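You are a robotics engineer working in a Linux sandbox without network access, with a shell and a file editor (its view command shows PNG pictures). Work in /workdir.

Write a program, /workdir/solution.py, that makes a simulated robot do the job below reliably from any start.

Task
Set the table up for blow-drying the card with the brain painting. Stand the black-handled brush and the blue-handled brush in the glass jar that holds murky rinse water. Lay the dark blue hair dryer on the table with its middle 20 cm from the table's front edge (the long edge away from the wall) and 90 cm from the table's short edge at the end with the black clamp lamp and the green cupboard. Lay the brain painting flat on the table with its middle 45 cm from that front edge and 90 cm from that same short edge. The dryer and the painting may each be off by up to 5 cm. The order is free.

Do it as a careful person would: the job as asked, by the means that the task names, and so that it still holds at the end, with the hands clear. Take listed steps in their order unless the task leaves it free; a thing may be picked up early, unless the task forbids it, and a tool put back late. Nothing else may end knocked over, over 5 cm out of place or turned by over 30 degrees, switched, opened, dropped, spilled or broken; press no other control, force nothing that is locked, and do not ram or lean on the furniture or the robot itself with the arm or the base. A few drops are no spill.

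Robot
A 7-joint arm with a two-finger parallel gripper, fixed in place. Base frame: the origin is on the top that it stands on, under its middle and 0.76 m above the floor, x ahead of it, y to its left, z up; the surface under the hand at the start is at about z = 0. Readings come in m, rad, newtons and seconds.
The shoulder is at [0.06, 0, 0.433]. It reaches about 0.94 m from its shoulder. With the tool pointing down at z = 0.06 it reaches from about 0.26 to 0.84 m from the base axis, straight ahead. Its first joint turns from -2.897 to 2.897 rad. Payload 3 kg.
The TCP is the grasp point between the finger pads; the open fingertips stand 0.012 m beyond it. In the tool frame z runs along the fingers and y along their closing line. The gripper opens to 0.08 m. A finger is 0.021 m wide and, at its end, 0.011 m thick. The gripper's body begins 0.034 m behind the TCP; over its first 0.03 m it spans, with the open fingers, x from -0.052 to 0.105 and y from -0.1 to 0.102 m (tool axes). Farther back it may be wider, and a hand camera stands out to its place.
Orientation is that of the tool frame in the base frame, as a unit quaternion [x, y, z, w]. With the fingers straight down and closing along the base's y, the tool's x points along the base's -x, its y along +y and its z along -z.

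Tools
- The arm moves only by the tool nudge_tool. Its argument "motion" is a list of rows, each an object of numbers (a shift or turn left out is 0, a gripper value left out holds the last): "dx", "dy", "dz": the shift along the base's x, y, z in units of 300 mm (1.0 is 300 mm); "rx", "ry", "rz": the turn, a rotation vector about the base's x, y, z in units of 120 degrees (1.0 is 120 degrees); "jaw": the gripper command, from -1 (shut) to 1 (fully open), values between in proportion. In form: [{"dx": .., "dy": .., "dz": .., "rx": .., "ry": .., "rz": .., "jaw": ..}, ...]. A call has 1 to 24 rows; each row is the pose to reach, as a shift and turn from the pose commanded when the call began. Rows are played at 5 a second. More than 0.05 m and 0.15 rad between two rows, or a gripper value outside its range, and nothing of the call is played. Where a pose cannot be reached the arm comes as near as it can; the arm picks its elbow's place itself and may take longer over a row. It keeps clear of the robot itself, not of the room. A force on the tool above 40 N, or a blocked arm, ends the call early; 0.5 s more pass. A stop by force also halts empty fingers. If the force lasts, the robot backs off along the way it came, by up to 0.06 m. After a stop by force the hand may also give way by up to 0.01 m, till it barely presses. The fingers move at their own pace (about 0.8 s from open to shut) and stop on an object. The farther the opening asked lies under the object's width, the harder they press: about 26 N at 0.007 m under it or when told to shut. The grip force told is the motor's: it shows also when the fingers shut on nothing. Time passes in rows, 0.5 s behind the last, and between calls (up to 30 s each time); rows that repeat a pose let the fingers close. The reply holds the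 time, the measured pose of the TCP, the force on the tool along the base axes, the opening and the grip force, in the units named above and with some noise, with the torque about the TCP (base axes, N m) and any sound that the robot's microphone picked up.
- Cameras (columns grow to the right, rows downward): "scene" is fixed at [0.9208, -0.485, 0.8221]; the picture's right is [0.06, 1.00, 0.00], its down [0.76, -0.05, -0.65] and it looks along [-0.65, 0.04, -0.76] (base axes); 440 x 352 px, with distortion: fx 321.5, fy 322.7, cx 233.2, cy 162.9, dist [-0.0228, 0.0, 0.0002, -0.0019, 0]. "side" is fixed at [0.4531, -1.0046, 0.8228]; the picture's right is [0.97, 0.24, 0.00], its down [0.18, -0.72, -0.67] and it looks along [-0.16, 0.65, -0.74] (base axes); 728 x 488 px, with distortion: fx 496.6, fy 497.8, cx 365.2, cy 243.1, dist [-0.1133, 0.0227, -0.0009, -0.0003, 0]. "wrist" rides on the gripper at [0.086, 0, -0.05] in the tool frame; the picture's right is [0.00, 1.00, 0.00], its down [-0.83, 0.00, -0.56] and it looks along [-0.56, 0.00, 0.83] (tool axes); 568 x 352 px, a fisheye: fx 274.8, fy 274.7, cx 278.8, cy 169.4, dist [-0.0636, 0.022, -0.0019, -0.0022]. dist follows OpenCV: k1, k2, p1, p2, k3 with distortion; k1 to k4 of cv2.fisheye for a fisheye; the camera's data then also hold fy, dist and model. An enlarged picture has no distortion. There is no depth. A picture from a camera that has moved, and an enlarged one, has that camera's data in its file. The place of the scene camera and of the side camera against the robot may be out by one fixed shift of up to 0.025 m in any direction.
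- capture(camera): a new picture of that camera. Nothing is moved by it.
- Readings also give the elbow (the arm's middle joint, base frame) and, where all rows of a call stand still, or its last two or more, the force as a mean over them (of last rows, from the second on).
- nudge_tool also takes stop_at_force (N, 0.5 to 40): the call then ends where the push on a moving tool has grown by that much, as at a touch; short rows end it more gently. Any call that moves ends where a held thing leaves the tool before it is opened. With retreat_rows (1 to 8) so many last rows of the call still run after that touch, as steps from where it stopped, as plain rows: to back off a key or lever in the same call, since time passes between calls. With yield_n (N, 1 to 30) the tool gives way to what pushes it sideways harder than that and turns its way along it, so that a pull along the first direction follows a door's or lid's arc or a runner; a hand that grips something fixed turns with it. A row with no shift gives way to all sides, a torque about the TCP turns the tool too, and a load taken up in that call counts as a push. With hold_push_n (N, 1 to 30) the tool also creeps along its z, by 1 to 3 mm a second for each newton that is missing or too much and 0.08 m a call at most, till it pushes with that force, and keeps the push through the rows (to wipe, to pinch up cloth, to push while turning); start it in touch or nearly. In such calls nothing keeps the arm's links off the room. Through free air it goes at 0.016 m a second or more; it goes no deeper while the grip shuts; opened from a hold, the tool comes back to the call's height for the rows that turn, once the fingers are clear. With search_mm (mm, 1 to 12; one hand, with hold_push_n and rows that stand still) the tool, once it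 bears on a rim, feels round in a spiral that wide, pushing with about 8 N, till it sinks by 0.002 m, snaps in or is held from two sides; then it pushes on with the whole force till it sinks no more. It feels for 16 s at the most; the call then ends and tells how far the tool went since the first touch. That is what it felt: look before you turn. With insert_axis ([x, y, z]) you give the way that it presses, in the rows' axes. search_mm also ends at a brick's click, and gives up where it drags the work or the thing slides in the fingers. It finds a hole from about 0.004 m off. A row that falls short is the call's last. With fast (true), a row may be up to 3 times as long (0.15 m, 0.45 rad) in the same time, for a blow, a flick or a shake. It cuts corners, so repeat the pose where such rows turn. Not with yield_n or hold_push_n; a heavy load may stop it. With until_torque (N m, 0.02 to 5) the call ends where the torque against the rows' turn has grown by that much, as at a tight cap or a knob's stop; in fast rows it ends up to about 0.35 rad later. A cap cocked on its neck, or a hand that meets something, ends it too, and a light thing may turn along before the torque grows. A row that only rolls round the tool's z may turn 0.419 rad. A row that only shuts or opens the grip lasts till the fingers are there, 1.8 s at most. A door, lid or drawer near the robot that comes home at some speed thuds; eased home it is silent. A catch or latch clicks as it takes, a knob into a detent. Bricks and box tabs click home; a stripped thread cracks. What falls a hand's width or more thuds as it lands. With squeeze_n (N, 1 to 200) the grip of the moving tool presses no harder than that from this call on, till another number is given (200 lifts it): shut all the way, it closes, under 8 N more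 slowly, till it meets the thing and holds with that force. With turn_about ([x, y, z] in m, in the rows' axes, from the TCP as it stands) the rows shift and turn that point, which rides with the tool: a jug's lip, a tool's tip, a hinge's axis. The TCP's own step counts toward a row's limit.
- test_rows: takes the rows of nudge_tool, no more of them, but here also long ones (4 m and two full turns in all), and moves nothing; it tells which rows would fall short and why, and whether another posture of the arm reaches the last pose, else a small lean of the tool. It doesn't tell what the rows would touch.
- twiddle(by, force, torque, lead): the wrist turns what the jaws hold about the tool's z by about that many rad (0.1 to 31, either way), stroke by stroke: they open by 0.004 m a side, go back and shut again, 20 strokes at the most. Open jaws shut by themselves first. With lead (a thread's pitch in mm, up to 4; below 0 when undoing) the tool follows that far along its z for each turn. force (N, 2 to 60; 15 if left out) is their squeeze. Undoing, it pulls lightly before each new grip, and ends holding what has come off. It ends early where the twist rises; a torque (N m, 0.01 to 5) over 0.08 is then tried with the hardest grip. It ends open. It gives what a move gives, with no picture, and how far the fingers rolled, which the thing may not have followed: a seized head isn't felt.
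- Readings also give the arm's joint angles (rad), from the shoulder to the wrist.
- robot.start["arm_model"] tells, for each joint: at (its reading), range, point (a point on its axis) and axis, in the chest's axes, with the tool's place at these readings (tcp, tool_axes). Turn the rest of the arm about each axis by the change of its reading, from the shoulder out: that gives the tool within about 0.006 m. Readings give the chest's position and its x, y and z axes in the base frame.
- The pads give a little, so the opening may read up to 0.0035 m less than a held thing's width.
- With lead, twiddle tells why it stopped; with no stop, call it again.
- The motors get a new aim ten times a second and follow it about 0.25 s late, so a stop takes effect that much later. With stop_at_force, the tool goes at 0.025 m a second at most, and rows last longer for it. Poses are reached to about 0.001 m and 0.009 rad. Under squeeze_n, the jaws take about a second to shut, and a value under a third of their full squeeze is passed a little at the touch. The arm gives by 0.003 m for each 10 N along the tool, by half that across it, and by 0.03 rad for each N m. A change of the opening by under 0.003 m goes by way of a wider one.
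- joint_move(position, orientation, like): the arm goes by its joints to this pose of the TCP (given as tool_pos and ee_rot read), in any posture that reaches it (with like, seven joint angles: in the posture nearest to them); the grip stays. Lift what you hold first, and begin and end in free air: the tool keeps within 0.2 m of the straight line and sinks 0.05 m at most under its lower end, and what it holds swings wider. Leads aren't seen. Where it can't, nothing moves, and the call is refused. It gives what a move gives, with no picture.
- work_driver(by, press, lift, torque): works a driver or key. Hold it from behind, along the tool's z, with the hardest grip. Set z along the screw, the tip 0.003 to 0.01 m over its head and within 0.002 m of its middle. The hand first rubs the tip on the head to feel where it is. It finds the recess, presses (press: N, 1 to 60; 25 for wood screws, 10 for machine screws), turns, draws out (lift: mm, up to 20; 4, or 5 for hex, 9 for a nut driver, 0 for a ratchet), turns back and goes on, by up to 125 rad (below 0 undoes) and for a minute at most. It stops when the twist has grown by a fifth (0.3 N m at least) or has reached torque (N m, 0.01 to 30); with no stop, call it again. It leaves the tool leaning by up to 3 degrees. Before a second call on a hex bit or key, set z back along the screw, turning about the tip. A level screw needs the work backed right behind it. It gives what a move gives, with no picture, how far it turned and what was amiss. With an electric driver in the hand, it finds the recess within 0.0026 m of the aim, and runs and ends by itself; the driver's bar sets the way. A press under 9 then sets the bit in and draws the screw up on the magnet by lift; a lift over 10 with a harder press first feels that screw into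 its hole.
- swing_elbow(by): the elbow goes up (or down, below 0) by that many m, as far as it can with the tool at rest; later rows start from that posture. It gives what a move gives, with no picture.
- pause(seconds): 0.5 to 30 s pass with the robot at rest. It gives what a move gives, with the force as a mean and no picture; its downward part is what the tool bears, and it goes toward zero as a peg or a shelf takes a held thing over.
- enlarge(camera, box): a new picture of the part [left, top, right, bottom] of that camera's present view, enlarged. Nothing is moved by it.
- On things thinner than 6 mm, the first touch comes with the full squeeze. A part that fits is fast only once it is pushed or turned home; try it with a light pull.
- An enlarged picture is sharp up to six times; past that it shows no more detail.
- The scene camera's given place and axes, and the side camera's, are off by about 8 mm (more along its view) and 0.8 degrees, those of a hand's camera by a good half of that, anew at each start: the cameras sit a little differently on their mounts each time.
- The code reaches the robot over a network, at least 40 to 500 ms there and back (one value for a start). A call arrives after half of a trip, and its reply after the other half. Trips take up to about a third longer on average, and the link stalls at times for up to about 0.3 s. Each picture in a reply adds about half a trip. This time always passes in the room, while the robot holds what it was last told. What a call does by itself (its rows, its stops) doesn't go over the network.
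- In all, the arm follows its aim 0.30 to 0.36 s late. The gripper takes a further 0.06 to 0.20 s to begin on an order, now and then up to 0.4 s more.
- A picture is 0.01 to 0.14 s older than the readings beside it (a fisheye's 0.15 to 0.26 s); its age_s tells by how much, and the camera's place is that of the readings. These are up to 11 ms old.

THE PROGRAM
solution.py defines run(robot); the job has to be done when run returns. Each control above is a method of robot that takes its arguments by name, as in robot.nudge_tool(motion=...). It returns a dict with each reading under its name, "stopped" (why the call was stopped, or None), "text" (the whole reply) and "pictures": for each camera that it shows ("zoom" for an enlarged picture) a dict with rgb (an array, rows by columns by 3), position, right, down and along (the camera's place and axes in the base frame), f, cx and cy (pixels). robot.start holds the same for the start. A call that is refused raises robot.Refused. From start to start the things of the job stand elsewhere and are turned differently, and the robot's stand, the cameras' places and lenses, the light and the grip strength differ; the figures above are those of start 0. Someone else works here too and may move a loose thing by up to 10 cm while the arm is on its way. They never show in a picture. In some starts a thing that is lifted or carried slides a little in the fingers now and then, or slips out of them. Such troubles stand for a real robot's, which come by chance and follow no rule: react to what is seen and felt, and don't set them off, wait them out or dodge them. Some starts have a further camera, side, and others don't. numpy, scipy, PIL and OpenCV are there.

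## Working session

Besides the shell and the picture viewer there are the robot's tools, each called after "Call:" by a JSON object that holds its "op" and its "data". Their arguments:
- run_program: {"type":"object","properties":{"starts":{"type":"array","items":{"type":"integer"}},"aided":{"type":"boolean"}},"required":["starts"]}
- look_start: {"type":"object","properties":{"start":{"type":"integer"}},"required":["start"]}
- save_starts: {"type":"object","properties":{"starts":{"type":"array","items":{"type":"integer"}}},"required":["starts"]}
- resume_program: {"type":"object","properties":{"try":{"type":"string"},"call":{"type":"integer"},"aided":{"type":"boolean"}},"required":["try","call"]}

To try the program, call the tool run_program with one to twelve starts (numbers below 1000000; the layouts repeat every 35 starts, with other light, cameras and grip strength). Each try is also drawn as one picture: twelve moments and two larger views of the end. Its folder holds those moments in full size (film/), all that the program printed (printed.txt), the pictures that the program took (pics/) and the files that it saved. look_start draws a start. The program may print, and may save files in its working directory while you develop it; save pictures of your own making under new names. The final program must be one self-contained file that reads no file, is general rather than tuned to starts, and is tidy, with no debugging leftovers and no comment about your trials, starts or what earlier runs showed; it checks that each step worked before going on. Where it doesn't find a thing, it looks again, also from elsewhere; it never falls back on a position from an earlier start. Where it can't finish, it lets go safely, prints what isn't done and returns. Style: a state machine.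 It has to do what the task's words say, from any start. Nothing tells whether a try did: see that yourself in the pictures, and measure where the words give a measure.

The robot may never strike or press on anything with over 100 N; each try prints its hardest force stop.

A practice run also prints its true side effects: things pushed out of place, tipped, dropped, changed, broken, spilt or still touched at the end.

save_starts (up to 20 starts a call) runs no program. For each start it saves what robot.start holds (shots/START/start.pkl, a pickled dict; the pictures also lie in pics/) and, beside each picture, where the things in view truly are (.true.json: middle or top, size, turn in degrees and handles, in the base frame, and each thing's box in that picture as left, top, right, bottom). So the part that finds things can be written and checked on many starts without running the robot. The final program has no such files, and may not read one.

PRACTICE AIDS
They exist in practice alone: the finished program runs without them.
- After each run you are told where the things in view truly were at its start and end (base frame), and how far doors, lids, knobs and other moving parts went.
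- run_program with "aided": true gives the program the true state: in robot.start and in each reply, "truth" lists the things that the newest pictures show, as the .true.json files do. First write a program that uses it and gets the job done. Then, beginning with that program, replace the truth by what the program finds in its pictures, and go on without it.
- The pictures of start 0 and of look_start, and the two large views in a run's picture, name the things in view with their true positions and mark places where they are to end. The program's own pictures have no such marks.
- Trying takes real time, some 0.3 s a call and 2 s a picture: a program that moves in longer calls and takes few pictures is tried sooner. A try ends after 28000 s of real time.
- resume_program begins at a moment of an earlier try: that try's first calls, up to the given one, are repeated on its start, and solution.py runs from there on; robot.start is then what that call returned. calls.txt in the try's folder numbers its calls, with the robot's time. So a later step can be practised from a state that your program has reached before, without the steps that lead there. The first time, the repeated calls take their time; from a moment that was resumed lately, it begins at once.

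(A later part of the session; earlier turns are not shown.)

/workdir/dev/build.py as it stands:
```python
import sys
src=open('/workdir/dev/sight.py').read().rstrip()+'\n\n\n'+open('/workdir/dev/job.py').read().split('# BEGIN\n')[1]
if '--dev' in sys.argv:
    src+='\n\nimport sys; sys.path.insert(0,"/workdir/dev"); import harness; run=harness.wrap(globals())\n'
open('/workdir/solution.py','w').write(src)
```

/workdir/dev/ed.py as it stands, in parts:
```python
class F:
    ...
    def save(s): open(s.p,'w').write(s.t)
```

Call:
{"op": "run_program", "data": {"starts": [315,316,317,318,319,320,321,322,323,324,325,326], "aided": false}}

```text
start 315: the program ran to its end; ended at 715 s after 372 calls; force stops 0; side effects: none; picture: runs/036_start315/film.png
truly, at the start (base frame, m): flat brush middle [0.368, -0.551, 0.004], turned -45.0 degrees; rinse water jar middle [0.14, -0.452, 0.053], turned -116.0 degrees; round brush middle [0.256, -0.674, 0.004], turned 161.0 degrees; hair dryer middle [0.492, -0.438, 0.046], turned 66.0 degrees; work table front strip top [0.265, -0.654, 0.0], turned -45.0 degrees; brain painting middle [0.553, -0.32, 0.001]; black lamp head middle [0.442, -0.039, 0.422], turned to -0.0 degrees (shut -25.0, open 40.0); dryer filter lid middle [0.472, -0.306, 0.047], turned to -0.0 degrees (shut 0.0, open 110.0); dryer speed switch middle [0.526, -0.393, 0.045], slid to -0.0 (shut 0.0, open 0.016); cool shot button middle [0.493, -0.404, 0.031], slid to -0.0 (shut 0.0, open 0.004); dryer heat switch middle [0.546, -0.397, 0.041], slid to 0.016 (shut 0.0, open 0.016); violet paint pan middle [0.534, -0.144, 0.008], turned -43.0 degrees; indigo paint pan middle [0.516, -0.128, 0.008], turned -43.0 degrees;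 sap green paint pan middle [0.552, -0.161, 0.008], turned -43.0 degrees; burnt sienna paint pan middle [0.57, -0.178, 0.008], turned -43.0 degrees; speckled paint box middle [0.561, -0.165, 0.009], turned -43.0 degrees
truly, at the end (base frame, m): flat brush middle [0.122, -0.469, 0.095], turned 61.0 degrees; rinse water jar middle [0.14, -0.452, 0.053], turned -116.0 degrees; round brush middle [0.157, -0.466, 0.085], turned 135.0 degrees; hair dryer middle [0.395, -0.677, 0.046], turned 53.0 degrees; work table front strip top [0.265, -0.654, 0.0], turned -45.0 degrees; brain painting middle [0.57, -0.494, 0.001]; paint-stained table middle top [0.439, -0.368, 0.0], turned -45.0 degrees; dryer filter lid middle [0.405, -0.544, 0.047], turned to -0.0 degrees (shut 0.0, open 110.0); cool shot button middle [0.403, -0.644, 0.031], slid to -0.0 (shut 0.0, open 0.004); dryer speed switch middle [0.438, -0.641, 0.045], slid to -0.0 (shut 0.0, open 0.016); dryer heat switch middle [0.456, -0.65, 0.041], slid to 0.016 (shut 0.0, open 0.016)
truly, parts that move: black lamp head turns from -25 (shut) to 40 (open) degrees: -0 at the start, -0 to -0 on the way, -0 at the end; dryer filter lid turns from 0 (shut) to 110 (open) degrees: -0 at the start, -0 to -0 on the way, -0 at the end; dryer speed switch slides from 0 (shut) to 16 (open) mm: -0 at the start, -0 to -0 on the way, -0 at the end; cool shot button slides from 0 (shut) to 4 (open) mm: -0 at the start, -0 to -0 on the way, -0 at the end; dryer heat switch slides from 0 (shut) to 16 (open) mm: 16 at the start, 16 to 16 on the way, 16 at the end; white lamp head turns from -25 (shut) to 40 (open) degrees: -0 at the start, -0 to -0 on the way, -0 at the end
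Done.

start 316: the program ran to its end; ended at 428 s after 256 calls; force stops 0; side effects: none; picture: runs/036_start316/film.png
truly, at the start (base frame, m): flat brush middle [0.261, -0.404, 0.004], turned -92.0 degrees; rinse water jar middle [0.016, -0.469, 0.053], turned -43.0 degrees; round brush middle [0.198, -0.628, 0.004], turned -36.0 degrees; hair dryer middle [0.521, -0.44, 0.046], turned 133.0 degrees; work table front strip top [0.265, -0.654, 0.0], turned -45.0 degrees; brain painting middle [0.553, -0.32, 0.001]; paint-stained table middle top [0.439, -0.368, 0.0], turned -45.0 degrees; black lamp head middle [0.442, -0.039, 0.422], turned to -0.0 degrees (shut -25.0, open 40.0); dryer filter lid middle [0.392, -0.407, 0.047], turned to -0.0 degrees (shut 0.0, open 110.0); dryer speed switch middle [0.493, -0.391, 0.045], slid to -0.0 (shut 0.0, open 0.016); dryer heat switch middle [0.504, -0.375, 0.041], slid to 0.016 (shut 0.0, open 0.016); cool shot button middle [0.49, -0.426, 0.031], slid to -0.0 (shut 0.0, open 0.004)
truly, at the end (base frame, m): flat brush middle [0.018, -0.451, 0.088], turned -70.0 degrees; rinse water jar middle [0.016, -0.469, 0.053], turned -43.0 degrees; round brush middle [0.009, -0.451, 0.083], turned -68.0 degrees; hair dryer middle [0.395, -0.677, 0.046], turned 53.0 degrees; work table front strip top [0.265, -0.654, 0.0], turned -45.0 degrees; brain painting middle [0.565, -0.497, 0.001]; paint-stained table middle top [0.439, -0.368, 0.0], turned -45.0 degrees
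truly, parts that move: black lamp head turns from -25 (shut) to 40 (open) degrees: -0 at the start, -0 to -0 on the way, -0 at the end; dryer filter lid turns from 0 (shut) to 110 (open) degrees: -0 at the start, -0 to -0 on the way, -0 at the end; dryer speed switch slides from 0 (shut) to 16 (open) mm: -0 at the start, -0 to -0 on the way, -0 at the end; dryer heat switch slides from 0 (shut) to 16 (open) mm: 16 at the start, 16 to 16 on the way, 16 at the end; cool shot button slides from 0 (shut) to 4 (open) mm: -0 at the start, -0 to -0 on the way, -0 at the end; white lamp head turns from -25 (shut) to 40 (open) degrees: -0 at the start, -0 to -0 on the way, -0 at the end
Done.

start 317: the program ran to its end; ended at 715 s after 416 calls; force stops 0; side effects: none; picture: runs/036_start317/film.png
truly, at the start (base frame, m): flat brush middle [0.41, 0.226, 0.004], turned 45.0 degrees; rinse water jar middle [0.285, -0.196, 0.053], turned 21.0 degrees; round brush middle [0.709, 0.219, 0.004], turned -135.0 degrees; hair dryer middle [0.281, 0.302, 0.046], turned 48.0 degrees; work table front strip top [0.513, 0.124, 0.0], turned 45.0 degrees; brain painting middle [0.179, 0.412, 0.001]; paint-stained table middle top [0.226, 0.297, 0.0], turned 45.0 degrees
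truly, at the end (base frame, m): flat brush middle [0.282, -0.176, 0.088], turned -44.0 degrees; rinse water jar middle [0.285, -0.196, 0.053], turned 21.0 degrees; round brush middle [0.279, -0.188, 0.076], turned -55.0 degrees; hair dryer middle [0.537, 0.248, 0.046], turned 96.0 degrees; work table front strip top [0.513, 0.124, 0.0], turned 45.0 degrees; brain painting middle [0.35, 0.426, 0.001]; paint-stained table middle top [0.226, 0.297, 0.0], turned 45.0 degrees
truly, parts that move: dryer speed switch slides from 0 (shut) to 16 (open) mm: -0 at the start, -0 to -0 on the way, -0 at the end; dryer heat switch slides from 0 (shut) to 16 (open) mm: 16 at the start, 16 to 16 on the way, 16 at the end; dryer filter lid turns from 0 (shut) to 110 (open) degrees: -0 at the start, -0 to -0 on the way, -0 at the end; cool shot button slides from 0 (shut) to 4 (open) mm: -0 at the start, -0 to -0 on the way, -0 at the end; white lamp head turns from -25 (shut) to 40 (open) degrees: -0 at the start, -0 to -0 on the way, -0 at the end; black lamp head turns from -25 (shut) to 40 (open) degrees: -0 at the start, -0 to -0 on the way, -0 at the end
GRASP_DRYER: a motion ended early (stopped in row 7: the held thing left the tool; the commanded pose is now the measured one)
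LAY_DRYER: a motion ended early (stopped in row 8: the held thing left the tool; the commanded pose is now the measured one)
Done.

start 318: the program ran to its end; ended at 630 s after 380 calls; force stops 0; side effects: none; picture: runs/036_start318/film.png
truly, at the start (base frame, m): flat brush middle [0.343, -0.337, 0.004], turned 119.0 degrees; rinse water jar middle [0.027, -0.511, 0.053], turned -161.0 degrees; round brush middle [0.248, -0.673, 0.004], turned 106.0 degrees; hair dryer middle [0.553, -0.605, 0.046], turned -130.0 degrees; work table front strip top [0.265, -0.654, 0.0], turned -45.0 degrees; brain painting middle [0.553, -0.32, 0.001]; paint-stained table middle top [0.439, -0.368, 0.0], turned -45.0 degrees; dryer heat switch middle [0.49, -0.629, 0.041], slid to 0.016 (shut 0.0, open 0.016); dryer speed switch middle [0.508, -0.638, 0.045], slid to -0.0 (shut 0.0, open 0.016)
truly, at the end (base frame, m): flat brush middle [0.037, -0.498, 0.086], turned -122.0 degrees; rinse water jar middle [0.027, -0.511, 0.053], turned -161.0 degrees; round brush middle [0.026, -0.497, 0.076], turned -128.0 degrees; hair dryer middle [0.377, -0.68, 0.046], turned 10.0 degrees; work table front strip top [0.265, -0.654, 0.0], turned -45.0 degrees; brain painting middle [0.567, -0.497, 0.001]; paint-stained table middle top [0.439, -0.368, 0.0], turned -45.0 degrees
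truly, parts that move: dryer heat switch slides from 0 (shut) to 16 (open) mm: 16 at the start, 16 to 16 on the way, 16 at the end; dryer speed switch slides from 0 (shut) to 16 (open) mm: -0 at the start, -0 to -0 on the way, -0 at the end; cool shot button slides from 0 (shut) to 4 (open) mm: -0 at the start, -0 to -0 on the way, -0 at the end; dryer filter lid turns from 0 (shut) to 110 (open) degrees: -0 at the start, -0 to -0 on the way, -0 at the end; black lamp head turns from -25 (shut) to 40 (open) degrees: -0 at the start, -0 to -0 on the way, -0 at the end; white lamp head turns from -25 (shut) to 40 (open) degrees: -0 at the start, -0 to -0 on the way, -0 at the end
Done.

start 319: the program ran to its end; ended at 586 s after 344 calls; force stops 1, the hardest at 40 N; side effects: none; picture: runs/036_start319/film.png
truly, at the start (base frame, m): flat brush middle [0.368, -0.552, 0.004], turned -45.0 degrees; rinse water jar middle [0.087, -0.317, 0.053], turned 87.0 degrees; round brush middle [0.223, -0.604, 0.004], turned 0.0 degrees; hair dryer middle [0.57, -0.502, 0.046], turned -176.0 degrees; work table front strip top [0.265, -0.654, 0.0], turned -45.0 degrees; brain painting middle [0.553, -0.32, 0.001]; paint-stained table middle top [0.438, -0.368, 0.0], turned -45.0 degrees
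truly, at the end (base frame, m): flat brush middle [0.101, -0.329, 0.087], turned 169.0 degrees; rinse water jar middle [0.087, -0.317, 0.053], turned 88.0 degrees; round brush middle [0.106, -0.322, 0.082], turned 165.0 degrees; hair dryer middle [0.395, -0.677, 0.047], turned 50.0 degrees; work table front strip top [0.265, -0.654, 0.0], turned -45.0 degrees; brain painting middle [0.564, -0.499, 0.001]; paint-stained table middle top [0.438, -0.368, 0.0], turned -45.0 degrees
truly, parts that move: dryer filter lid turns from 0 (shut) to 110 (open) degrees: -0 at the start, -0 to -0 on the way, -0 at the end; cool shot button slides from 0 (shut) to 4 (open) mm: -0 at the start, -0 to -0 on the way, -0 at the end; dryer speed switch slides from 0 (shut) to 16 (open) mm: -0 at the start, -0 to -0 on the way, -0 at the end; dryer heat switch slides from 0 (shut) to 16 (open) mm: 16 at the start, 16 to 16 on the way, 16 at the end; black lamp head turns from -25 (shut) to 40 (open) degrees: -0 at the start, -0 to -0 on the way, -0 at the end; white lamp head turns from -25 (shut) to 40 (open) degrees: -0 at the start, -0 to -0 on the way, -0 at the end
STAND_BRUSH: the hand met something on its way
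RECOVER: the hand met something on its way
Done.

start 320: the program ran to its end; ended at 740 s after 389 calls; force stops 0; side effects: none; picture: runs/036_start320/film.png
truly, at the start (base frame, m): flat brush middle [0.308, -0.404, 0.004], turned 180.0 degrees; rinse water jar middle [-0.001, -0.356, 0.053], turned -135.0 degrees; round brush middle [0.446, -0.72, 0.004], turned 95.0 degrees; hair dryer middle [0.578, -0.512, 0.047], turned 176.0 degrees; work table front strip top [0.265, -0.654, 0.0], turned -45.0 degrees; brain painting middle [0.553, -0.32, 0.001]; paint-stained table middle top [0.439, -0.368, 0.0], turned -45.0 degrees
truly, at the end (base frame, m): flat brush middle [0.013, -0.345, 0.087], turned -118.0 degrees; rinse water jar middle [-0.001, -0.356, 0.053], turned -135.0 degrees; round brush middle [0.006, -0.338, 0.082], turned -120.0 degrees; hair dryer middle [0.395, -0.673, 0.047], turned 52.0 degrees; work table front strip top [0.265, -0.654, 0.0], turned -45.0 degrees; brain painting middle [0.567, -0.498, 0.001]; paint-stained table middle top [0.439, -0.368, 0.0], turned -45.0 degrees
truly, parts that move: dryer filter lid turns from 0 (shut) to 110 (open) degrees: -0 at the start, -0 to -0 on the way, -0 at the end; dryer speed switch slides from 0 (shut) to 16 (open) mm: -0 at the start, -0 to -0 on the way, -0 at the end; dryer heat switch slides from 0 (shut) to 16 (open) mm: 16 at the start, 16 to 16 on the way, 16 at the end; white lamp head turns from -25 (shut) to 40 (open) degrees: -0 at the start, -0 to -0 on the way, -0 at the end; cool shot button slides from 0 (shut) to 4 (open) mm: -0 at the start, -0 to -0 on the way, -0 at the end; black lamp head turns from -25 (shut) to 40 (open) degrees: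 -0 at the start, -0 to -0 on the way, -0 at the end
Done.

start 321: the program ran to its end; ended at 500 s after 316 calls; force stops 0; side effects: none; picture: runs/036_start321/film.png
truly, at the start (base frame, m): flat brush middle [0.368, -0.552, 0.004], turned -45.0 degrees; rinse water jar middle [0.158, -0.564, 0.053], turned -156.0 degrees; round brush middle [0.263, -0.725, 0.004], turned -140.0 degrees; hair dryer middle [0.589, -0.516, 0.046], turned 47.0 degrees; work table front strip top [0.265, -0.654, 0.0], turned -45.0 degrees; brain painting middle [0.553, -0.32, 0.001]; paint-stained table middle top [0.438, -0.368, 0.0], turned -45.0 degrees
truly, at the end (base frame, m): flat brush middle [0.173, -0.555, 0.087], turned -128.0 degrees; rinse water jar middle [0.158, -0.564, 0.053], turned -156.0 degrees; round brush middle [0.169, -0.548, 0.082], turned -132.0 degrees; hair dryer middle [0.392, -0.679, 0.046], turned 22.0 degrees; work table front strip top [0.265, -0.654, 0.0], turned -45.0 degrees; brain painting middle [0.563, -0.496, 0.001]; paint-stained table middle top [0.438, -0.368, 0.0], turned -45.0 degrees; cool shot button middle [0.416, -0.655, 0.031], slid to -0.0 (shut 0.0, open 0.004); dryer filter lid middle [0.469, -0.57, 0.047], turned to -0.0 degrees (shut 0.0, open 110.0); dryer speed switch middle [0.448, -0.67, 0.045], slid to -0.0 (shut 0.0, open 0.016); dryer heat switch middle [0.459, -0.687, 0.041], slid to 0.016 (shut 0.0, open 0.016)
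truly, parts that move: cool shot button slides from 0 (shut) to 4 (open) mm: -0 at the start, -0 to -0 on the way, -0 at the end; dryer filter lid turns from 0 (shut) to 110 (open) degrees: -0 at the start, -0 to -0 on the way, -0 at the end; dryer speed switch slides from 0 (shut) to 16 (open) mm: -0 at the start, -0 to -0 on the way, -0 at the end; black lamp head turns from -25 (shut) to 40 (open) degrees: -0 at the start, -0 to -0 on the way, -0 at the end; dryer heat switch slides from 0 (shut) to 16 (open) mm: 16 at the start, 16 to 16 on the way, 16 at the end; white lamp head turns from -25 (shut) to 40 (open) degrees: -0 at the start, -0 to -0 on the way, -0 at the end
GRASP_BRUSH: a motion ended early (stopped in row 9: the held thing left the tool; the commanded pose is now the measured one)
Done.

start 322: the program ran to its end; ended at 726 s after 445 calls; force stops 0; side effects: none; picture: runs/036_start322/film.png
truly, at the start (base frame, m): flat brush middle [0.299, -0.382, 0.004], turned -179.0 degrees; rinse water jar middle [0.011, -0.429, 0.053], turned -6.0 degrees; round brush middle [0.245, -0.624, 0.004], turned 79.0 degrees; hair dryer middle [0.561, -0.725, 0.046], turned 49.0 degrees; work table front strip top [0.265, -0.654, 0.0], turned -45.0 degrees; brain painting middle [0.553, -0.32, 0.001]; paint-stained table middle top [0.439, -0.368, 0.0], turned -45.0 degrees; black lamp head middle [0.442, -0.039, 0.422], turned to -0.0 degrees (shut -25.0, open 40.0); white lamp head middle [0.846, -0.311, 0.442], turned to -0.0 degrees (shut -25.0, open 40.0); violet paint pan middle [0.534, -0.144, 0.008], turned -43.0 degrees; sap green paint pan middle [0.552, -0.161, 0.008], turned -43.0 degrees; indigo paint pan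 middle [0.516, -0.128, 0.008], turned -43.0 degrees; burnt sienna paint pan middle [0.57, -0.178, 0.008], turned -43.0 degrees; speckled paint box middle [0.561, -0.165, 0.009], turned -43.0 degrees; lamp black paint pan middle [0.588, -0.195, 0.008], turned -43.0 degrees
truly, at the end (base frame, m): flat brush middle [0.033, -0.441, 0.096], turned 132.0 degrees; rinse water jar middle [0.011, -0.429, 0.053], turned -6.0 degrees; round brush middle [0.026, -0.444, 0.085], turned 134.0 degrees; hair dryer middle [0.398, -0.679, 0.046], turned 36.0 degrees; work table front strip top [0.265, -0.654, 0.0], turned -45.0 degrees; brain painting middle [0.566, -0.496, 0.001]; paint-stained table middle top [0.439, -0.368, 0.0], turned -45.0 degrees
truly, parts that move: black lamp head turns from -25 (shut) to 40 (open) degrees: -0 at the start, -0 to -0 on the way, -0 at the end; white lamp head turns from -25 (shut) to 40 (open) degrees: -0 at the start, -0 to -0 on the way, -0 at the end; dryer filter lid turns from 0 (shut) to 110 (open) degrees: -0 at the start, -0 to -0 on the way, -0 at the end; cool shot button slides from 0 (shut) to 4 (open) mm: -0 at the start, -0 to -0 on the way, -0 at the end; dryer speed switch slides from 0 (shut) to 16 (open) mm: -0 at the start, -0 to -0 on the way, -0 at the end; dryer heat switch slides from 0 (shut) to 16 (open) mm: 16 at the start, 16 to 16 on the way, 16 at the end
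GRASP_BRUSH: a motion ended early (stopped in row 9: the held thing left the tool; the commanded pose is now the measured one)
STAND_BRUSH: a motion ended early (the held thing left the tool; the commanded pose is now the measured one)
GRASP_BRUSH: a motion ended early (stopped in row 9: the held thing left the tool; the commanded pose is now the measured one)
Done.

start 323: the program ran to its end; ended at 429 s after 254 calls; force stops 0; side effects: none; picture: runs/036_start323/film.png
truly, at the start (base frame, m): flat brush middle [0.396, -0.338, 0.004], turned -1.0 degrees; rinse water jar middle [-0.01, -0.477, 0.053], turned -101.0 degrees; round brush middle [0.371, -0.704, 0.004], turned -32.0 degrees; hair dryer middle [0.493, -0.567, 0.046], turned 34.0 degrees; work table front strip top [0.265, -0.654, 0.0], turned -45.0 degrees; brain painting middle [0.553, -0.32, 0.001]; paint-stained table middle top [0.439, -0.368, 0.0], turned -45.0 degrees; black lamp head middle [0.442, -0.039, 0.422], turned to -0.0 degrees (shut -25.0, open 40.0); dryer filter lid middle [0.547, -0.446, 0.047], turned to -0.0 degrees (shut 0.0, open 110.0); dryer speed switch middle [0.546, -0.548, 0.045], slid to -0.0 (shut 0.0, open 0.016); violet paint pan middle [0.534, -0.144, 0.008], turned -43.0 degrees; indigo paint pan middle [0.516, -0.128, 0.008], turned -43.0 degrees; sap green paint pan middle [0.552, -0.161, 0.008], turned -43.0 degrees; burnt sienna paint pan middle [0.57, -0.178, 0.008], turned -43.0 degrees; speckled paint box middle [0.561, -0.165, 0.009], turned -43.0 degrees; blank card middle [0.392, -0.074, 0.0]
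truly, at the end (base frame, m): flat brush middle [-0.026, -0.467, 0.088], turned -65.0 degrees; rinse water jar middle [-0.01, -0.477, 0.053], turned -101.0 degrees; round brush middle [-0.015, -0.469, 0.076], turned -57.0 degrees; hair dryer middle [0.393, -0.678, 0.046], turned 23.0 degrees; work table front strip top [0.265, -0.654, 0.0], turned -45.0 degrees; brain painting middle [0.565, -0.496, 0.001]; paint-stained table middle top [0.439, -0.368, 0.0], turned -45.0 degrees
truly, parts that move: black lamp head turns from -25 (shut) to 40 (open) degrees: -0 at the start, -0 to -0 on the way, -0 at the end; dryer filter lid turns from 0 (shut) to 110 (open) degrees: -0 at the start, -0 to -0 on the way, -0 at the end; dryer speed switch slides from 0 (shut) to 16 (open) mm: -0 at the start, -0 to -0 on the way, -0 at the end; dryer heat switch slides from 0 (shut) to 16 (open) mm: 16 at the start, 16 to 16 on the way, 16 at the end; cool shot button slides from 0 (shut) to 4 (open) mm: -0 at the start, -0 to -0 on the way, -0 at the end; white lamp head turns from -25 (shut) to 40 (open) degrees: -0 at the start, -0 to -0 on the way, -0 at the end
Done.

start 324: the program ran to its end; ended at 424 s after 259 calls; force stops 0; side effects: none; picture: runs/036_start324/film.png
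truly, at the start (base frame, m): flat brush middle [0.259, -0.392, 0.004], turned 110.0 degrees; rinse water jar middle [0.098, -0.53, 0.053], turned -71.0 degrees; round brush middle [0.27, -0.573, 0.004], turned -48.0 degrees; hair dryer middle [0.588, -0.481, 0.051], turned 100.0 degrees; work table front strip top [0.265, -0.654, 0.0], turned -45.0 degrees; brain painting middle [0.552, -0.317, 0.001]; paint-stained table middle top [0.439, -0.368, 0.0], turned -45.0 degrees
truly, at the end (base frame, m): flat brush middle [0.113, -0.522, 0.086], turned -147.0 degrees; rinse water jar middle [0.098, -0.53, 0.053], turned -71.0 degrees; round brush middle [0.116, -0.537, 0.082], turned 153.0 degrees; hair dryer middle [0.392, -0.678, 0.052], turned 52.0 degrees; work table front strip top [0.265, -0.654, 0.0], turned -45.0 degrees; brain painting middle [0.566, -0.497, 0.001]; paint-stained table middle top [0.439, -0.368, 0.0], turned -45.0 degrees; dryer filter lid middle [0.406, -0.546, 0.047], turned to -0.0 degrees (shut 0.0, open 110.0); cool shot button middle [0.403, -0.647, 0.035], slid to -0.0 (shut 0.0, open 0.004); dryer speed switch middle [0.436, -0.644, 0.051], slid to -0.0 (shut 0.0, open 0.016); dryer heat switch middle [0.455, -0.653, 0.049], slid to 0.016 (shut 0.0, open 0.016)
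truly, parts that move: dryer filter lid turns from 0 (shut) to 110 (open) degrees: -0 at the start, -0 to -0 on the way, -0 at the end; cool shot button slides from 0 (shut) to 4 (open) mm: -0 at the start, -0 to -0 on the way, -0 at the end; dryer speed switch slides from 0 (shut) to 16 (open) mm: -0 at the start, -0 to -0 on the way, -0 at the end; dryer heat switch slides from 0 (shut) to 16 (open) mm: 16 at the start, 16 to 16 on the way, 16 at the end; white lamp head turns from -25 (shut) to 40 (open) degrees: -0 at the start, -0 to -0 on the way, -0 at the end; black lamp head turns from -25 (shut) to 40 (open) degrees: -0 at the start, -0 to -0 on the way, -0 at the end
Done.

start 325: the program ran to its end; ended at 401 s after 259 calls; force stops 0; side effects: none; picture: runs/036_start325/film.png
truly, at the start (base frame, m): flat brush middle [0.277, -0.344, 0.004], turned 75.0 degrees; rinse water jar middle [0.078, -0.346, 0.053], turned 103.0 degrees; round brush middle [0.168, -0.598, 0.004], turned -127.0 degrees; hair dryer middle [0.563, -0.458, 0.046], turned -131.0 degrees; work table front strip top [0.265, -0.654, 0.0], turned -45.0 degrees; brain painting middle [0.553, -0.32, 0.001]; paint-stained table middle top [0.438, -0.368, 0.0], turned -45.0 degrees; black lamp head middle [0.442, -0.039, 0.422], turned to -0.0 degrees (shut -25.0, open 40.0)
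truly, at the end (base frame, m): flat brush middle [0.09, -0.332, 0.087], turned -156.0 degrees; rinse water jar middle [0.078, -0.346, 0.053], turned 103.0 degrees; round brush middle [0.095, -0.338, 0.081], turned -152.0 degrees; hair dryer middle [0.392, -0.68, 0.046], turned 19.0 degrees; work table front strip top [0.265, -0.654, 0.0], turned -45.0 degrees; brain painting middle [0.566, -0.498, 0.001]; paint-stained table middle top [0.438, -0.368, 0.0], turned -45.0 degrees
truly, parts that move: black lamp head turns from -25 (shut) to 40 (open) degrees: -0 at the start, -0 to -0 on the way, -0 at the end; dryer heat switch slides from 0 (shut) to 16 (open) mm: 16 at the start, 16 to 16 on the way, 16 at the end; dryer speed switch slides from 0 (shut) to 16 (open) mm: -0 at the start, -0 to -0 on the way, -0 at the end; dryer filter lid turns from 0 (shut) to 110 (open) degrees: -0 at the start, -0 to -0 on the way, -0 at the end; cool shot button slides from 0 (shut) to 4 (open) mm: -0 at the start, -0 to -0 on the way, -0 at the end; white lamp head turns from -25 (shut) to 40 (open) degrees: -0 at the start, -0 to -0 on the way, -0 at the end
Done.

start 326: the program ran to its end; ended at 891 s after 462 calls; force stops 0; side effects: none; picture: runs/036_start326/film.png
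truly, at the start (base frame, m): flat brush middle [0.39, -0.564, 0.004], turned -28.0 degrees; rinse water jar middle [0.052, -0.39, 0.053], turned 49.0 degrees; round brush middle [0.128, -0.597, 0.004], turned 52.0 degrees; hair dryer middle [0.533, -0.433, 0.046], turned -124.0 degrees; work table front strip top [0.265, -0.654, 0.0], turned -45.0 degrees; brain painting middle [0.553, -0.32, 0.001]; paint-stained table middle top [0.439, -0.368, 0.0], turned -45.0 degrees; black lamp head middle [0.442, -0.039, 0.422], turned to -0.0 degrees (shut -25.0, open 40.0); dryer heat switch middle [0.473, -0.463, 0.041], slid to 0.016 (shut 0.0, open 0.016); dryer speed switch middle [0.492, -0.471, 0.045], slid to -0.0 (shut 0.0, open 0.016)
truly, at the end (base frame, m): flat brush middle [0.038, -0.407, 0.09], turned 1.0 degrees; rinse water jar middle [0.052, -0.39, 0.053], turned 49.0 degrees; round brush middle [0.043, -0.394, 0.076], turned 20.0 degrees; hair dryer middle [0.394, -0.675, 0.046], turned 7.0 degrees; work table front strip top [0.265, -0.654, 0.0], turned -45.0 degrees; brain painting middle [0.568, -0.49, 0.001]; paint-stained table middle top [0.439, -0.368, 0.0], turned -45.0 degrees
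truly, parts that move: black lamp head turns from -25 (shut) to 40 (open) degrees: -0 at the start, -0 to -0 on the way, -0 at the end; dryer heat switch slides from 0 (shut) to 16 (open) mm: 16 at the start, 16 to 16 on the way, 16 at the end; dryer speed switch slides from 0 (shut) to 16 (open) mm: -0 at the start, -0 to -0 on the way, -0 at the end; dryer filter lid turns from 0 (shut) to 110 (open) degrees: -0 at the start, -0 to -0 on the way, -0 at the end; cool shot button slides from 0 (shut) to 4 (open) mm: -0 at the start, -0 to -0 on the way, -0 at the end; white lamp head turns from -25 (shut) to 40 (open) degrees: -0 at the start, -0 to -0 on the way, -0 at the end
FETCH_BRUSH: the hand met something on its way
FETCH_BRUSH: the hand met something on its way
Done.
```

```bash
cd /workdir; ls runs/036_start319 runs/036_start319/film; ls runs/036_start319/pics | wc -l; cat dev/calls.py; grep -n -i 'stop' runs/036_start319/calls.txt | cut -c1-250 | head -40
```

```text
runs/036_start319:
calls.txt
film
film.png
pics
printed.txt
solution.py

runs/036_start319/film:
00_0s.png
01_28s.png
02_52s.png
03_81s.png
04_119s.png
05_152s.png
06_188s.png
07_238s.png
08_303s.png
09_397s.png
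10_491s.png
11_586s.png
174
import sys,pickle,numpy as np
d=pickle.load(open(sys.argv[1]+'/rec.pkl','rb')); prev=0
for i,c in enumerate(d['calls'],1):
    r=c.get('rep',{}); 
    if int(sys.argv[2])<=i<=int(sys.argv[3]):
        kw={k:(len(v) if k=='motion' else v) for k,v in c['kw'].items() if k not in('position','orientation','like')}
        print(i,c['name'][:7],kw,'dt %.1f'%(r.get('clock',prev)-prev),r.get('tool_pos',''),r.get('force',''),r.get('opening',''),(r.get('stopped') or c.get('refused') or '')[:60], r.get('joint angles','') if len(sys.argv)>4 else '')
    prev=r.get('clock',prev)
```

View /workdir/runs/036_start319/film.png

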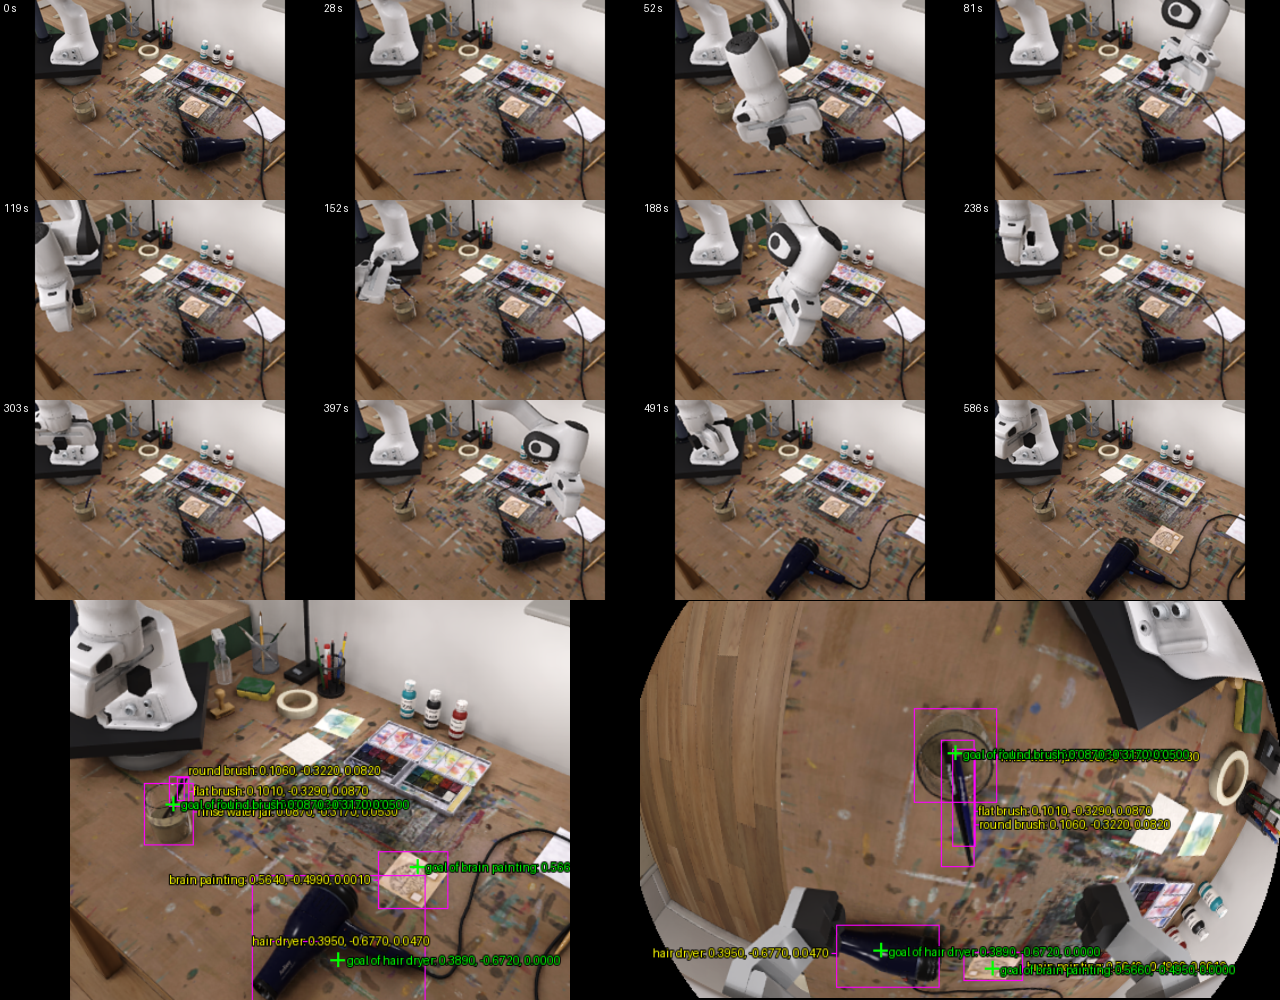

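```bash
cd /workdir; sed -n 70,110p runs/036_start319/calls.txt | cut -c1-220; ls runs/036_start319/pics | head -70 | tr '\n' ' '; cat runs/036_start319/printed.txt
```

```text
70 99.8 s joint_move
71 101.8 s joint_move
72 103.8 s joint_move
73 105.0 s joint_move
74 106.1 s pause
75 106.3 s enlarge
76 118.5 s joint_move
77 120.1 s joint_move
78 121.2 s pause
79 121.4 s capture
80 123.5 s nudge_tool
81 125.5 s nudge_tool
82 131.7 s nudge_tool
83 134.0 s nudge_tool
84 135.6 s nudge_tool
85 138.2 s nudge_tool
86 140.6 s joint_move
87 142.2 s joint_move
88 143.9 s joint_move
89 145.4 s joint_move
90 146.6 s pause
91 146.8 s enlarge
92 151.6 s nudge_tool
93 152.8 s nudge_tool
94 155.2 s nudge_tool
95 156.8 s joint_move
96 158.5 s joint_move
97 160.2 s joint_move
98 161.8 s joint_move
99 163.4 s nudge_tool
100 167.4 s nudge_tool
101 169.0 s nudge_tool
102 170.6 s nudge_tool
103 173.0 s nudge_tool
104 175.4 s nudge_tool
105 177.2 s nudge_tool
106 178.6 s nudge_tool
107 180.0 s nudge_tool
108 182.5 s joint_move
109 184.1 s joint_move
110 185.3 s pause
000_scene.json 000_scene.png 000_side.json 000_side.png 000_wrist.json 000_wrist.png 005_wrist.json 005_wrist.png 009_wrist.json 009_wrist.png 014_wrist.json 014_wrist.png 018_wrist.json 018_wrist.png 021_wrist.json 021_wrist.png 026_wrist.json 026_wrist.png 031_wrist.json 031_wrist.png 036_wrist.json 036_wrist.png 037_zoom.json 037_zoom.png 041_wrist.json 041_wrist.png 042_zoom.json 042_zoom.png 052_wrist.json 052_wrist.png 053_zoom.json 053_zoom.png 058_wrist.json 058_wrist.png 059_zoom.json 059_zoom.png 065_wrist.json 065_wrist.png 066_zoom.json 066_zoom.png 072_wrist.json 072_wrist.png 073_zoom.json 073_zoom.png 079_zoom.json 079_zoom.png 084_zoom.json 084_zoom.png 091_zoom.json 091_zoom.png 096_wrist.json 096_wrist.png 111_zoom.json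 111_zoom.png 135_wrist.json 135_wrist.png 136_zoom.json 136_zoom.png 140_wrist.json 140_wrist.png 141_zoom.json 141_zoom.png 145_wrist.json 145_wrist.png 146_zoom.json 146_zoom.png 151_wrist.json 151_wrist.png 152_zoom.json 152_zoom.png STAND_BRUSH: the hand met something on its way
RECOVER: the hand met something on its way
Done.
```

```bash
cd /workdir; python3 - <<'E'
from PIL import Image
a=[Image.open('runs/036_start319/pics/111_zoom.png'),Image.open('runs/036_start319/film/05_152s.png'),Image.open('runs/036_start319/pics/096_wrist.png'),Image.open('runs/036_start319/film/06_188s.png')]
print([i.size for i in a])
W=Image.new('RGB',(1400,1200))
for k,i in enumerate(a):
    s=min(700/i.width,600/i.height); W.paste(i.resize((int(i.width*s),int(i.height*s)),Image.LANCZOS),((k%2)*700,(k//2)*600))
W.save('tmp/a.png')
E
cat dev/harness.py | head -70; cat dev/lg.sh
```

```text
[(440, 351), (640, 400), (568, 352), (640, 400)]
"""development only: records replies, logs states and truth"""
import pickle, time, numpy as np, cv2, traceback
class Rec:
    def __init__(s,robot):
        s._r=robot; s.start=robot.start; s.Refused=robot.Refused; s.calls=[]; s.tag=''; s.truth={}; s.clock=0; s.notes=[]; s.pics={}
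        s.note(robot.start)
    def note(s,rep):
        for t in rep.get('truth') or []: s.truth[t['name']]=t
        s.clock=rep.get('clock',s.clock)
    def __getattr__(s,name):
        f=getattr(s._r,name)
        def call(**kw):
            try: rep=f(**kw)
            except s.Refused as e:
                s.calls.append(dict(name=name,kw=kw,refused=str(e),tag=s.tag)); raise
            s.note(rep); r=dict(rep)
            r['pictures']={k:dict(p,rgb=cv2.imencode('.png',p['rgb'])[1]) for k,p in (rep.get('pictures') or {}).items()}
            for k,p in (rep.get('pictures') or {}).items(): s.pics[id(p)]=(len(s.calls),k,p)
            s.calls.append(dict(name=name,kw=kw,rep=r,tag=s.tag))
            if rep.get('stopped'): s.log('   stop:',rep['stopped'][11:62],rep.get('tool_pos'),rep.get('force'))
            if name=='nudge_tool' and 'jaw' in kw['motion'][0]: s.log('   grip %.2f -> %.4f'%(kw['motion'][0]['jaw'],rep['opening']))
            return rep
        return call
    def log(s,*a): print('[%3d %5.0f]'%(len(s.calls),s.clock),*a,file=s.file,flush=True)
class Replay:
    class Refused(Exception): pass
    class End(BaseException): pass
        d=pickle.load(open(path,'rb')); s.start=d['start']; s._calls=d['calls']; s.i=0
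    def __getattr__(s,name):
        def call(**kw):
            if s.i>=len(s._calls) or s._calls[s.i]['name']!=name: raise s.End(s.i,name)
            c=s._calls[s.i]; s.i+=1
            if 'refused' in c: raise s.Refused(c['refused'])
            return decode(c['rep'])
        return call
def decode(rep):
    return dict(rep,pictures={k:dict(p,rgb=cv2.imdecode(p['rgb'],1)) for k,p in rep['pictures'].items()})
def wrap(G,logname='log.txt',save=True):
    inner=G['run']
    def run(robot):
        np.set_printoptions(precision=3,suppress=True,linewidth=170)
        rec=Rec(robot); rec.file=open(logname,'w'); jobs=[]; t0=time.time()
        fits=[]; bf=G['best_fit']
        def best_fit(*a):
            r=bf(*a); fits.append(r[1]); return r
        G['best_fit']=best_fit
        names={'blue-handled brush':'round brush','black-handled brush':'flat brush'}
        def hook(name):
            f=G[name]
            def g(views,area,*a,**k):
                fits.clear(); t=time.time(); r=f(views,area,*a,**k); err=''; a=(*a,*k.values())
                T=rec.truth; hd=G['heading']
                plain=lambda x:x.name if hasattr(x,'blue') else x
                rec.notes.append(dict(name=name,tag=rec.tag,call=len(rec.calls),area=area,args=[plain(x) for x in a],truth=dict(T),hand=(jobs[0].arm.position,jobs[0].arm.rotation),held=jobs[0].hold is not None,
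                    views=[(rec.pics[id(v.lens)][:2],v.place,v.axes,cv2.imencode('.png',np.isnan(v.rgb[...,0]).astype('u1'))[1]) for v in views if id(v.lens) in rec.pics]))
                if r is not None and name in('find_jar','find_card'):
                    t_=T.get({'find_jar':'rinse water jar','find_card':'brain painting'}[name])
                    if t_: err=(r.place-t_['centre'])[:2]*1000
                if r is not None and name=='find_dryer' and 'hair dryer' in T:
                    t_=T['hair dryer']; err=np.append((r.place+G['about_z'](r.yaw)@[0,-0.071*r.side,0]-t_['centre'])[:2]*1000,np.degrees(G['wrap'](r.yaw-np.radians(t_['yaw']))))
                if r is not None and name=='find_brush' and names[a[0].name] in T and jobs[0].hold is None:
                    b=a[0]; t_=T[names[b.name]]; err=np.append((r.place+(b.tip+b.butt)/2*hd(r.yaw)-t_['centre'])[:2]*1000,np.degrees(G['wrap'](r.yaw-np.radians(t_['yaw']))))
                if r is not None and name=='find_standing' and names[a[0].name] in T:
                    err=((r[0]+r[1])/2-T[names[a[0].name]]['centre'])*1000
                if not isinstance(err,str): err='err '+str(np.round(err).astype(int))
                rec.log('  ',name,a[0].name[:5] if a and hasattr(a[0],'name') else '',len(views),'score %.2f'%max(fits,default=0),'NONE' if r is None else '',err,'%.1fs'%(time.time()-t))
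                return r
            G[name]=g
        for n in('find_jar','find_card','find_dryer','find_brush','find_standing','find_edge'): hook(n)
#!/bin/bash
# lg.sh run from to : compact log
awk -v a=${2:-0} -v b=${3:-9999} '{n=substr($0,2,3)+0; if(n>=a&&n<=b) print}' /workdir/runs/$1/log.txt | grep -v "CHOOSE\|grip 1.00\|grip -0.35\|find_edge" | sed -e 's/ [0-9.]*s$//' -e 's/the force on the tool //' -e 's/-handled brush//' -e 's/  */ /g' -e 's/find_//' -e 's/score //' | cut -c1-170
```

View /workdir/tmp/a.png

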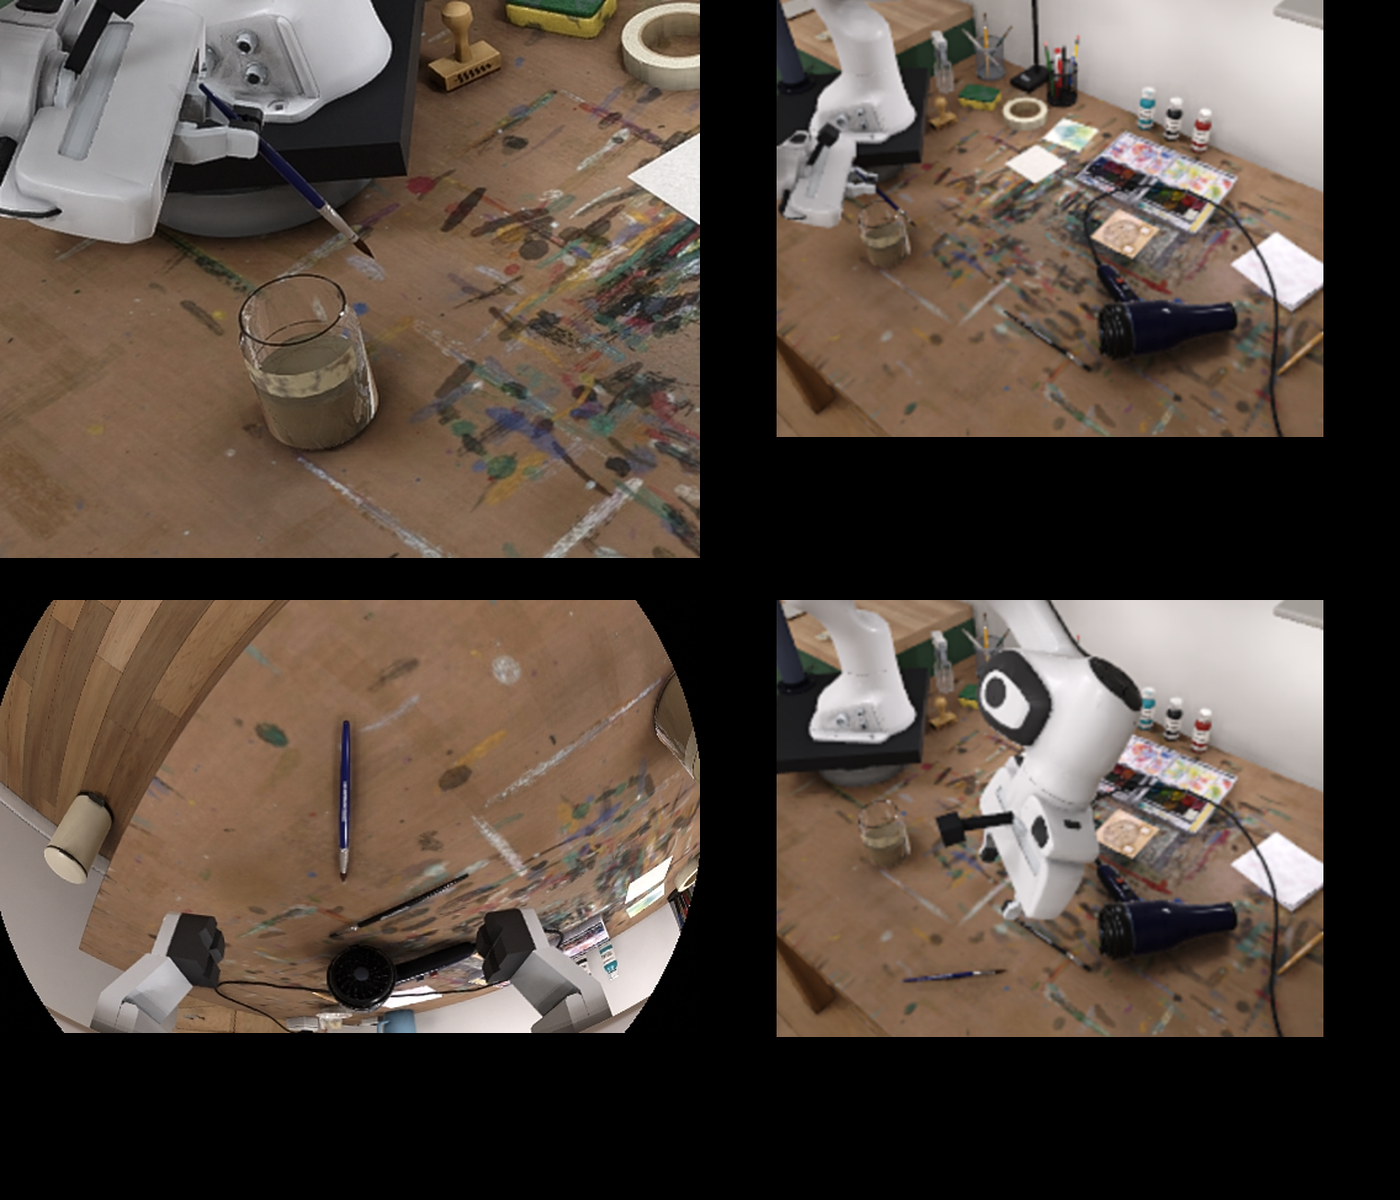

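```bash
cd /workdir; cp solution.py tmp/sol_v9.py; cp dev/sight.py tmp/sight_v9.py; cp dev/job.py tmp/job_v9.py; python3 dev/build.py --dev; sed -n 70,140p dev/harness.py; cat dev/h3.py
```

```text
        for n in('find_jar','find_card','find_dryer','find_brush','find_standing','find_edge'): hook(n)
        Job=G['Job']; step=Job.step
        def logged(job,state):
            if not jobs: jobs.append(job)
            rec.tag=state.name; rec.log(state.name,job.brush.name if 'BRUSH' in state.name else '',job.path.choice if job.path is not None and state.name[:4] in('GRAS','SLID','FETC') else '')
            r=step(job,state)
            if state.name=='FIND_TABLE' and job.scene.table and 'work table front strip' in rec.truth:
                st=rec.truth['work table front strip']; y=np.radians(st['yaw']); R=G['about_z'](y)
                rec.log('   table err',np.round((job.scene.table.point(np.array([.9,.3,0]))-(st['top']+R@[.1,.175,0]))@R*1000)[:2],'yaw %.2f'%np.degrees(job.scene.table.yaw-y))
            return r
        Job.step=logged
        fh=G['find_held']
        def find_held(view,*args):
            job=jobs[0]; h=job.hold; a=job.arm
            rec.notes.append(dict(name='hold',call=len(rec.calls),truth=dict(rec.truth),hand=(a.position,a.rotation),hold=(h.brush.name,h.tip,h.direction),jar=job.scene.jar.place,views=[(rec.pics[id(view.lens)][:2],view.place,view.axes,None)]))
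            fits.clear(); r=fh(view,*args); t=rec.truth.get(names[h.brush.name])
            rec.log('   find_held score %.2f'%max(fits),None if max(fits)<=0.2 else 'swing %.0f slide %.0f'%(np.degrees(r[0]),1000*(r[1]-h.ahead)),'true-believed',None if not t else np.round(((t['centre']-a.position)@a.rotation-h.tip+h.brush.length/2*h.direction)*1000),'open %.4f'%a.opening)
            return r
        G['find_held']=find_held
        pr=print
        def both(*a,**k): pr(*a,**k); rec.log('PRINT',*a)
        G['print']=both
        try: inner(rec)
        except Exception:
            rec.log(traceback.format_exc()); raise
        finally:
            rec.log('END real %.0fs'%(time.time()-t0))
            if save: pickle.dump(dict(start=rec.start,calls=rec.calls,notes=rec.notes),open('rec.pkl','wb'))
    return run

def dataset(pattern,name):
    """yields (run, note, views)"""
    import glob,sight
    for f in sorted(glob.glob('/workdir/runs/'+pattern+'/rec.pkl')):
        d=pickle.load(open(f,'rb'))
        for n in d.get('notes',[]):
            if n['name']!=name: continue
            vs=[]
            for (i,k),place,axes,mask in n['views']:
                v=sight.View(decode(d['calls'][i]['rep'])['pictures'][k]); v.place,v.axes=place,axes
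                if mask is not None: v.rgb[cv2.imdecode(mask,0)>0]=np.nan
                vs.append(v)
            yield f.split('/')[-2],n,vs
import sight,job,time
from j1 import *
ims=[]
for arg in sys.argv[1:]:
 pat,call=arg.split(':')
 for k,(run,n,vs) in enumerate(harness.dataset(pat,'hold')):
    if n['call']!=int(call): continue
    v=vs[0]; p,R=n['hand']; name,tip,d=n['hold']; b=B[name]
    raw=v.rgb.copy()
    for box in np.concatenate([job.HAND,(job.FINGER+[0,.0025,0])*[1,np.sign((v.place-p)@R[:,1]),1]]): v.hide(p+np.array(list(itertools.product(*box.T)))@R.T)
    v.hide_spheres(job.COLUMN)
    pinch=np.array([0,0,0.009]); ahead=np.linalg.norm(tip-pinch); ax=np.array([d,np.cross([0,1,0],d)])
    r=find_held(v,p+R@pinch,ax@R.T,b,ahead); d2=heading(r[0])[:2]@ax
    im=np.ascontiguousarray(raw.clip(0,255).astype('u1')); im2=im.copy()
    im2[np.isnan(v.rgb[...,0])]//=2
    for (dd,a,c) in ((d,ahead,(0,255,0)),(d2,r[1],(255,0,0))):
        px=v.pixels(p+(pinch+np.outer([a,a-b.length],dd))@R.T)
        cv2.line(im2,px[0].astype(int).tolist(),px[1].astype(int).tolist(),c,1)
    ims.append(np.hstack([im,im2])); print(run,im.shape,r,ahead)
w=max(i.shape[1] for i in ims)
cv2.imwrite('/workdir/tmp/a.png',np.vstack([np.pad(i,((0,0),(0,w-i.shape[1]),(0,0))) for i in ims])[...,::-1])
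```

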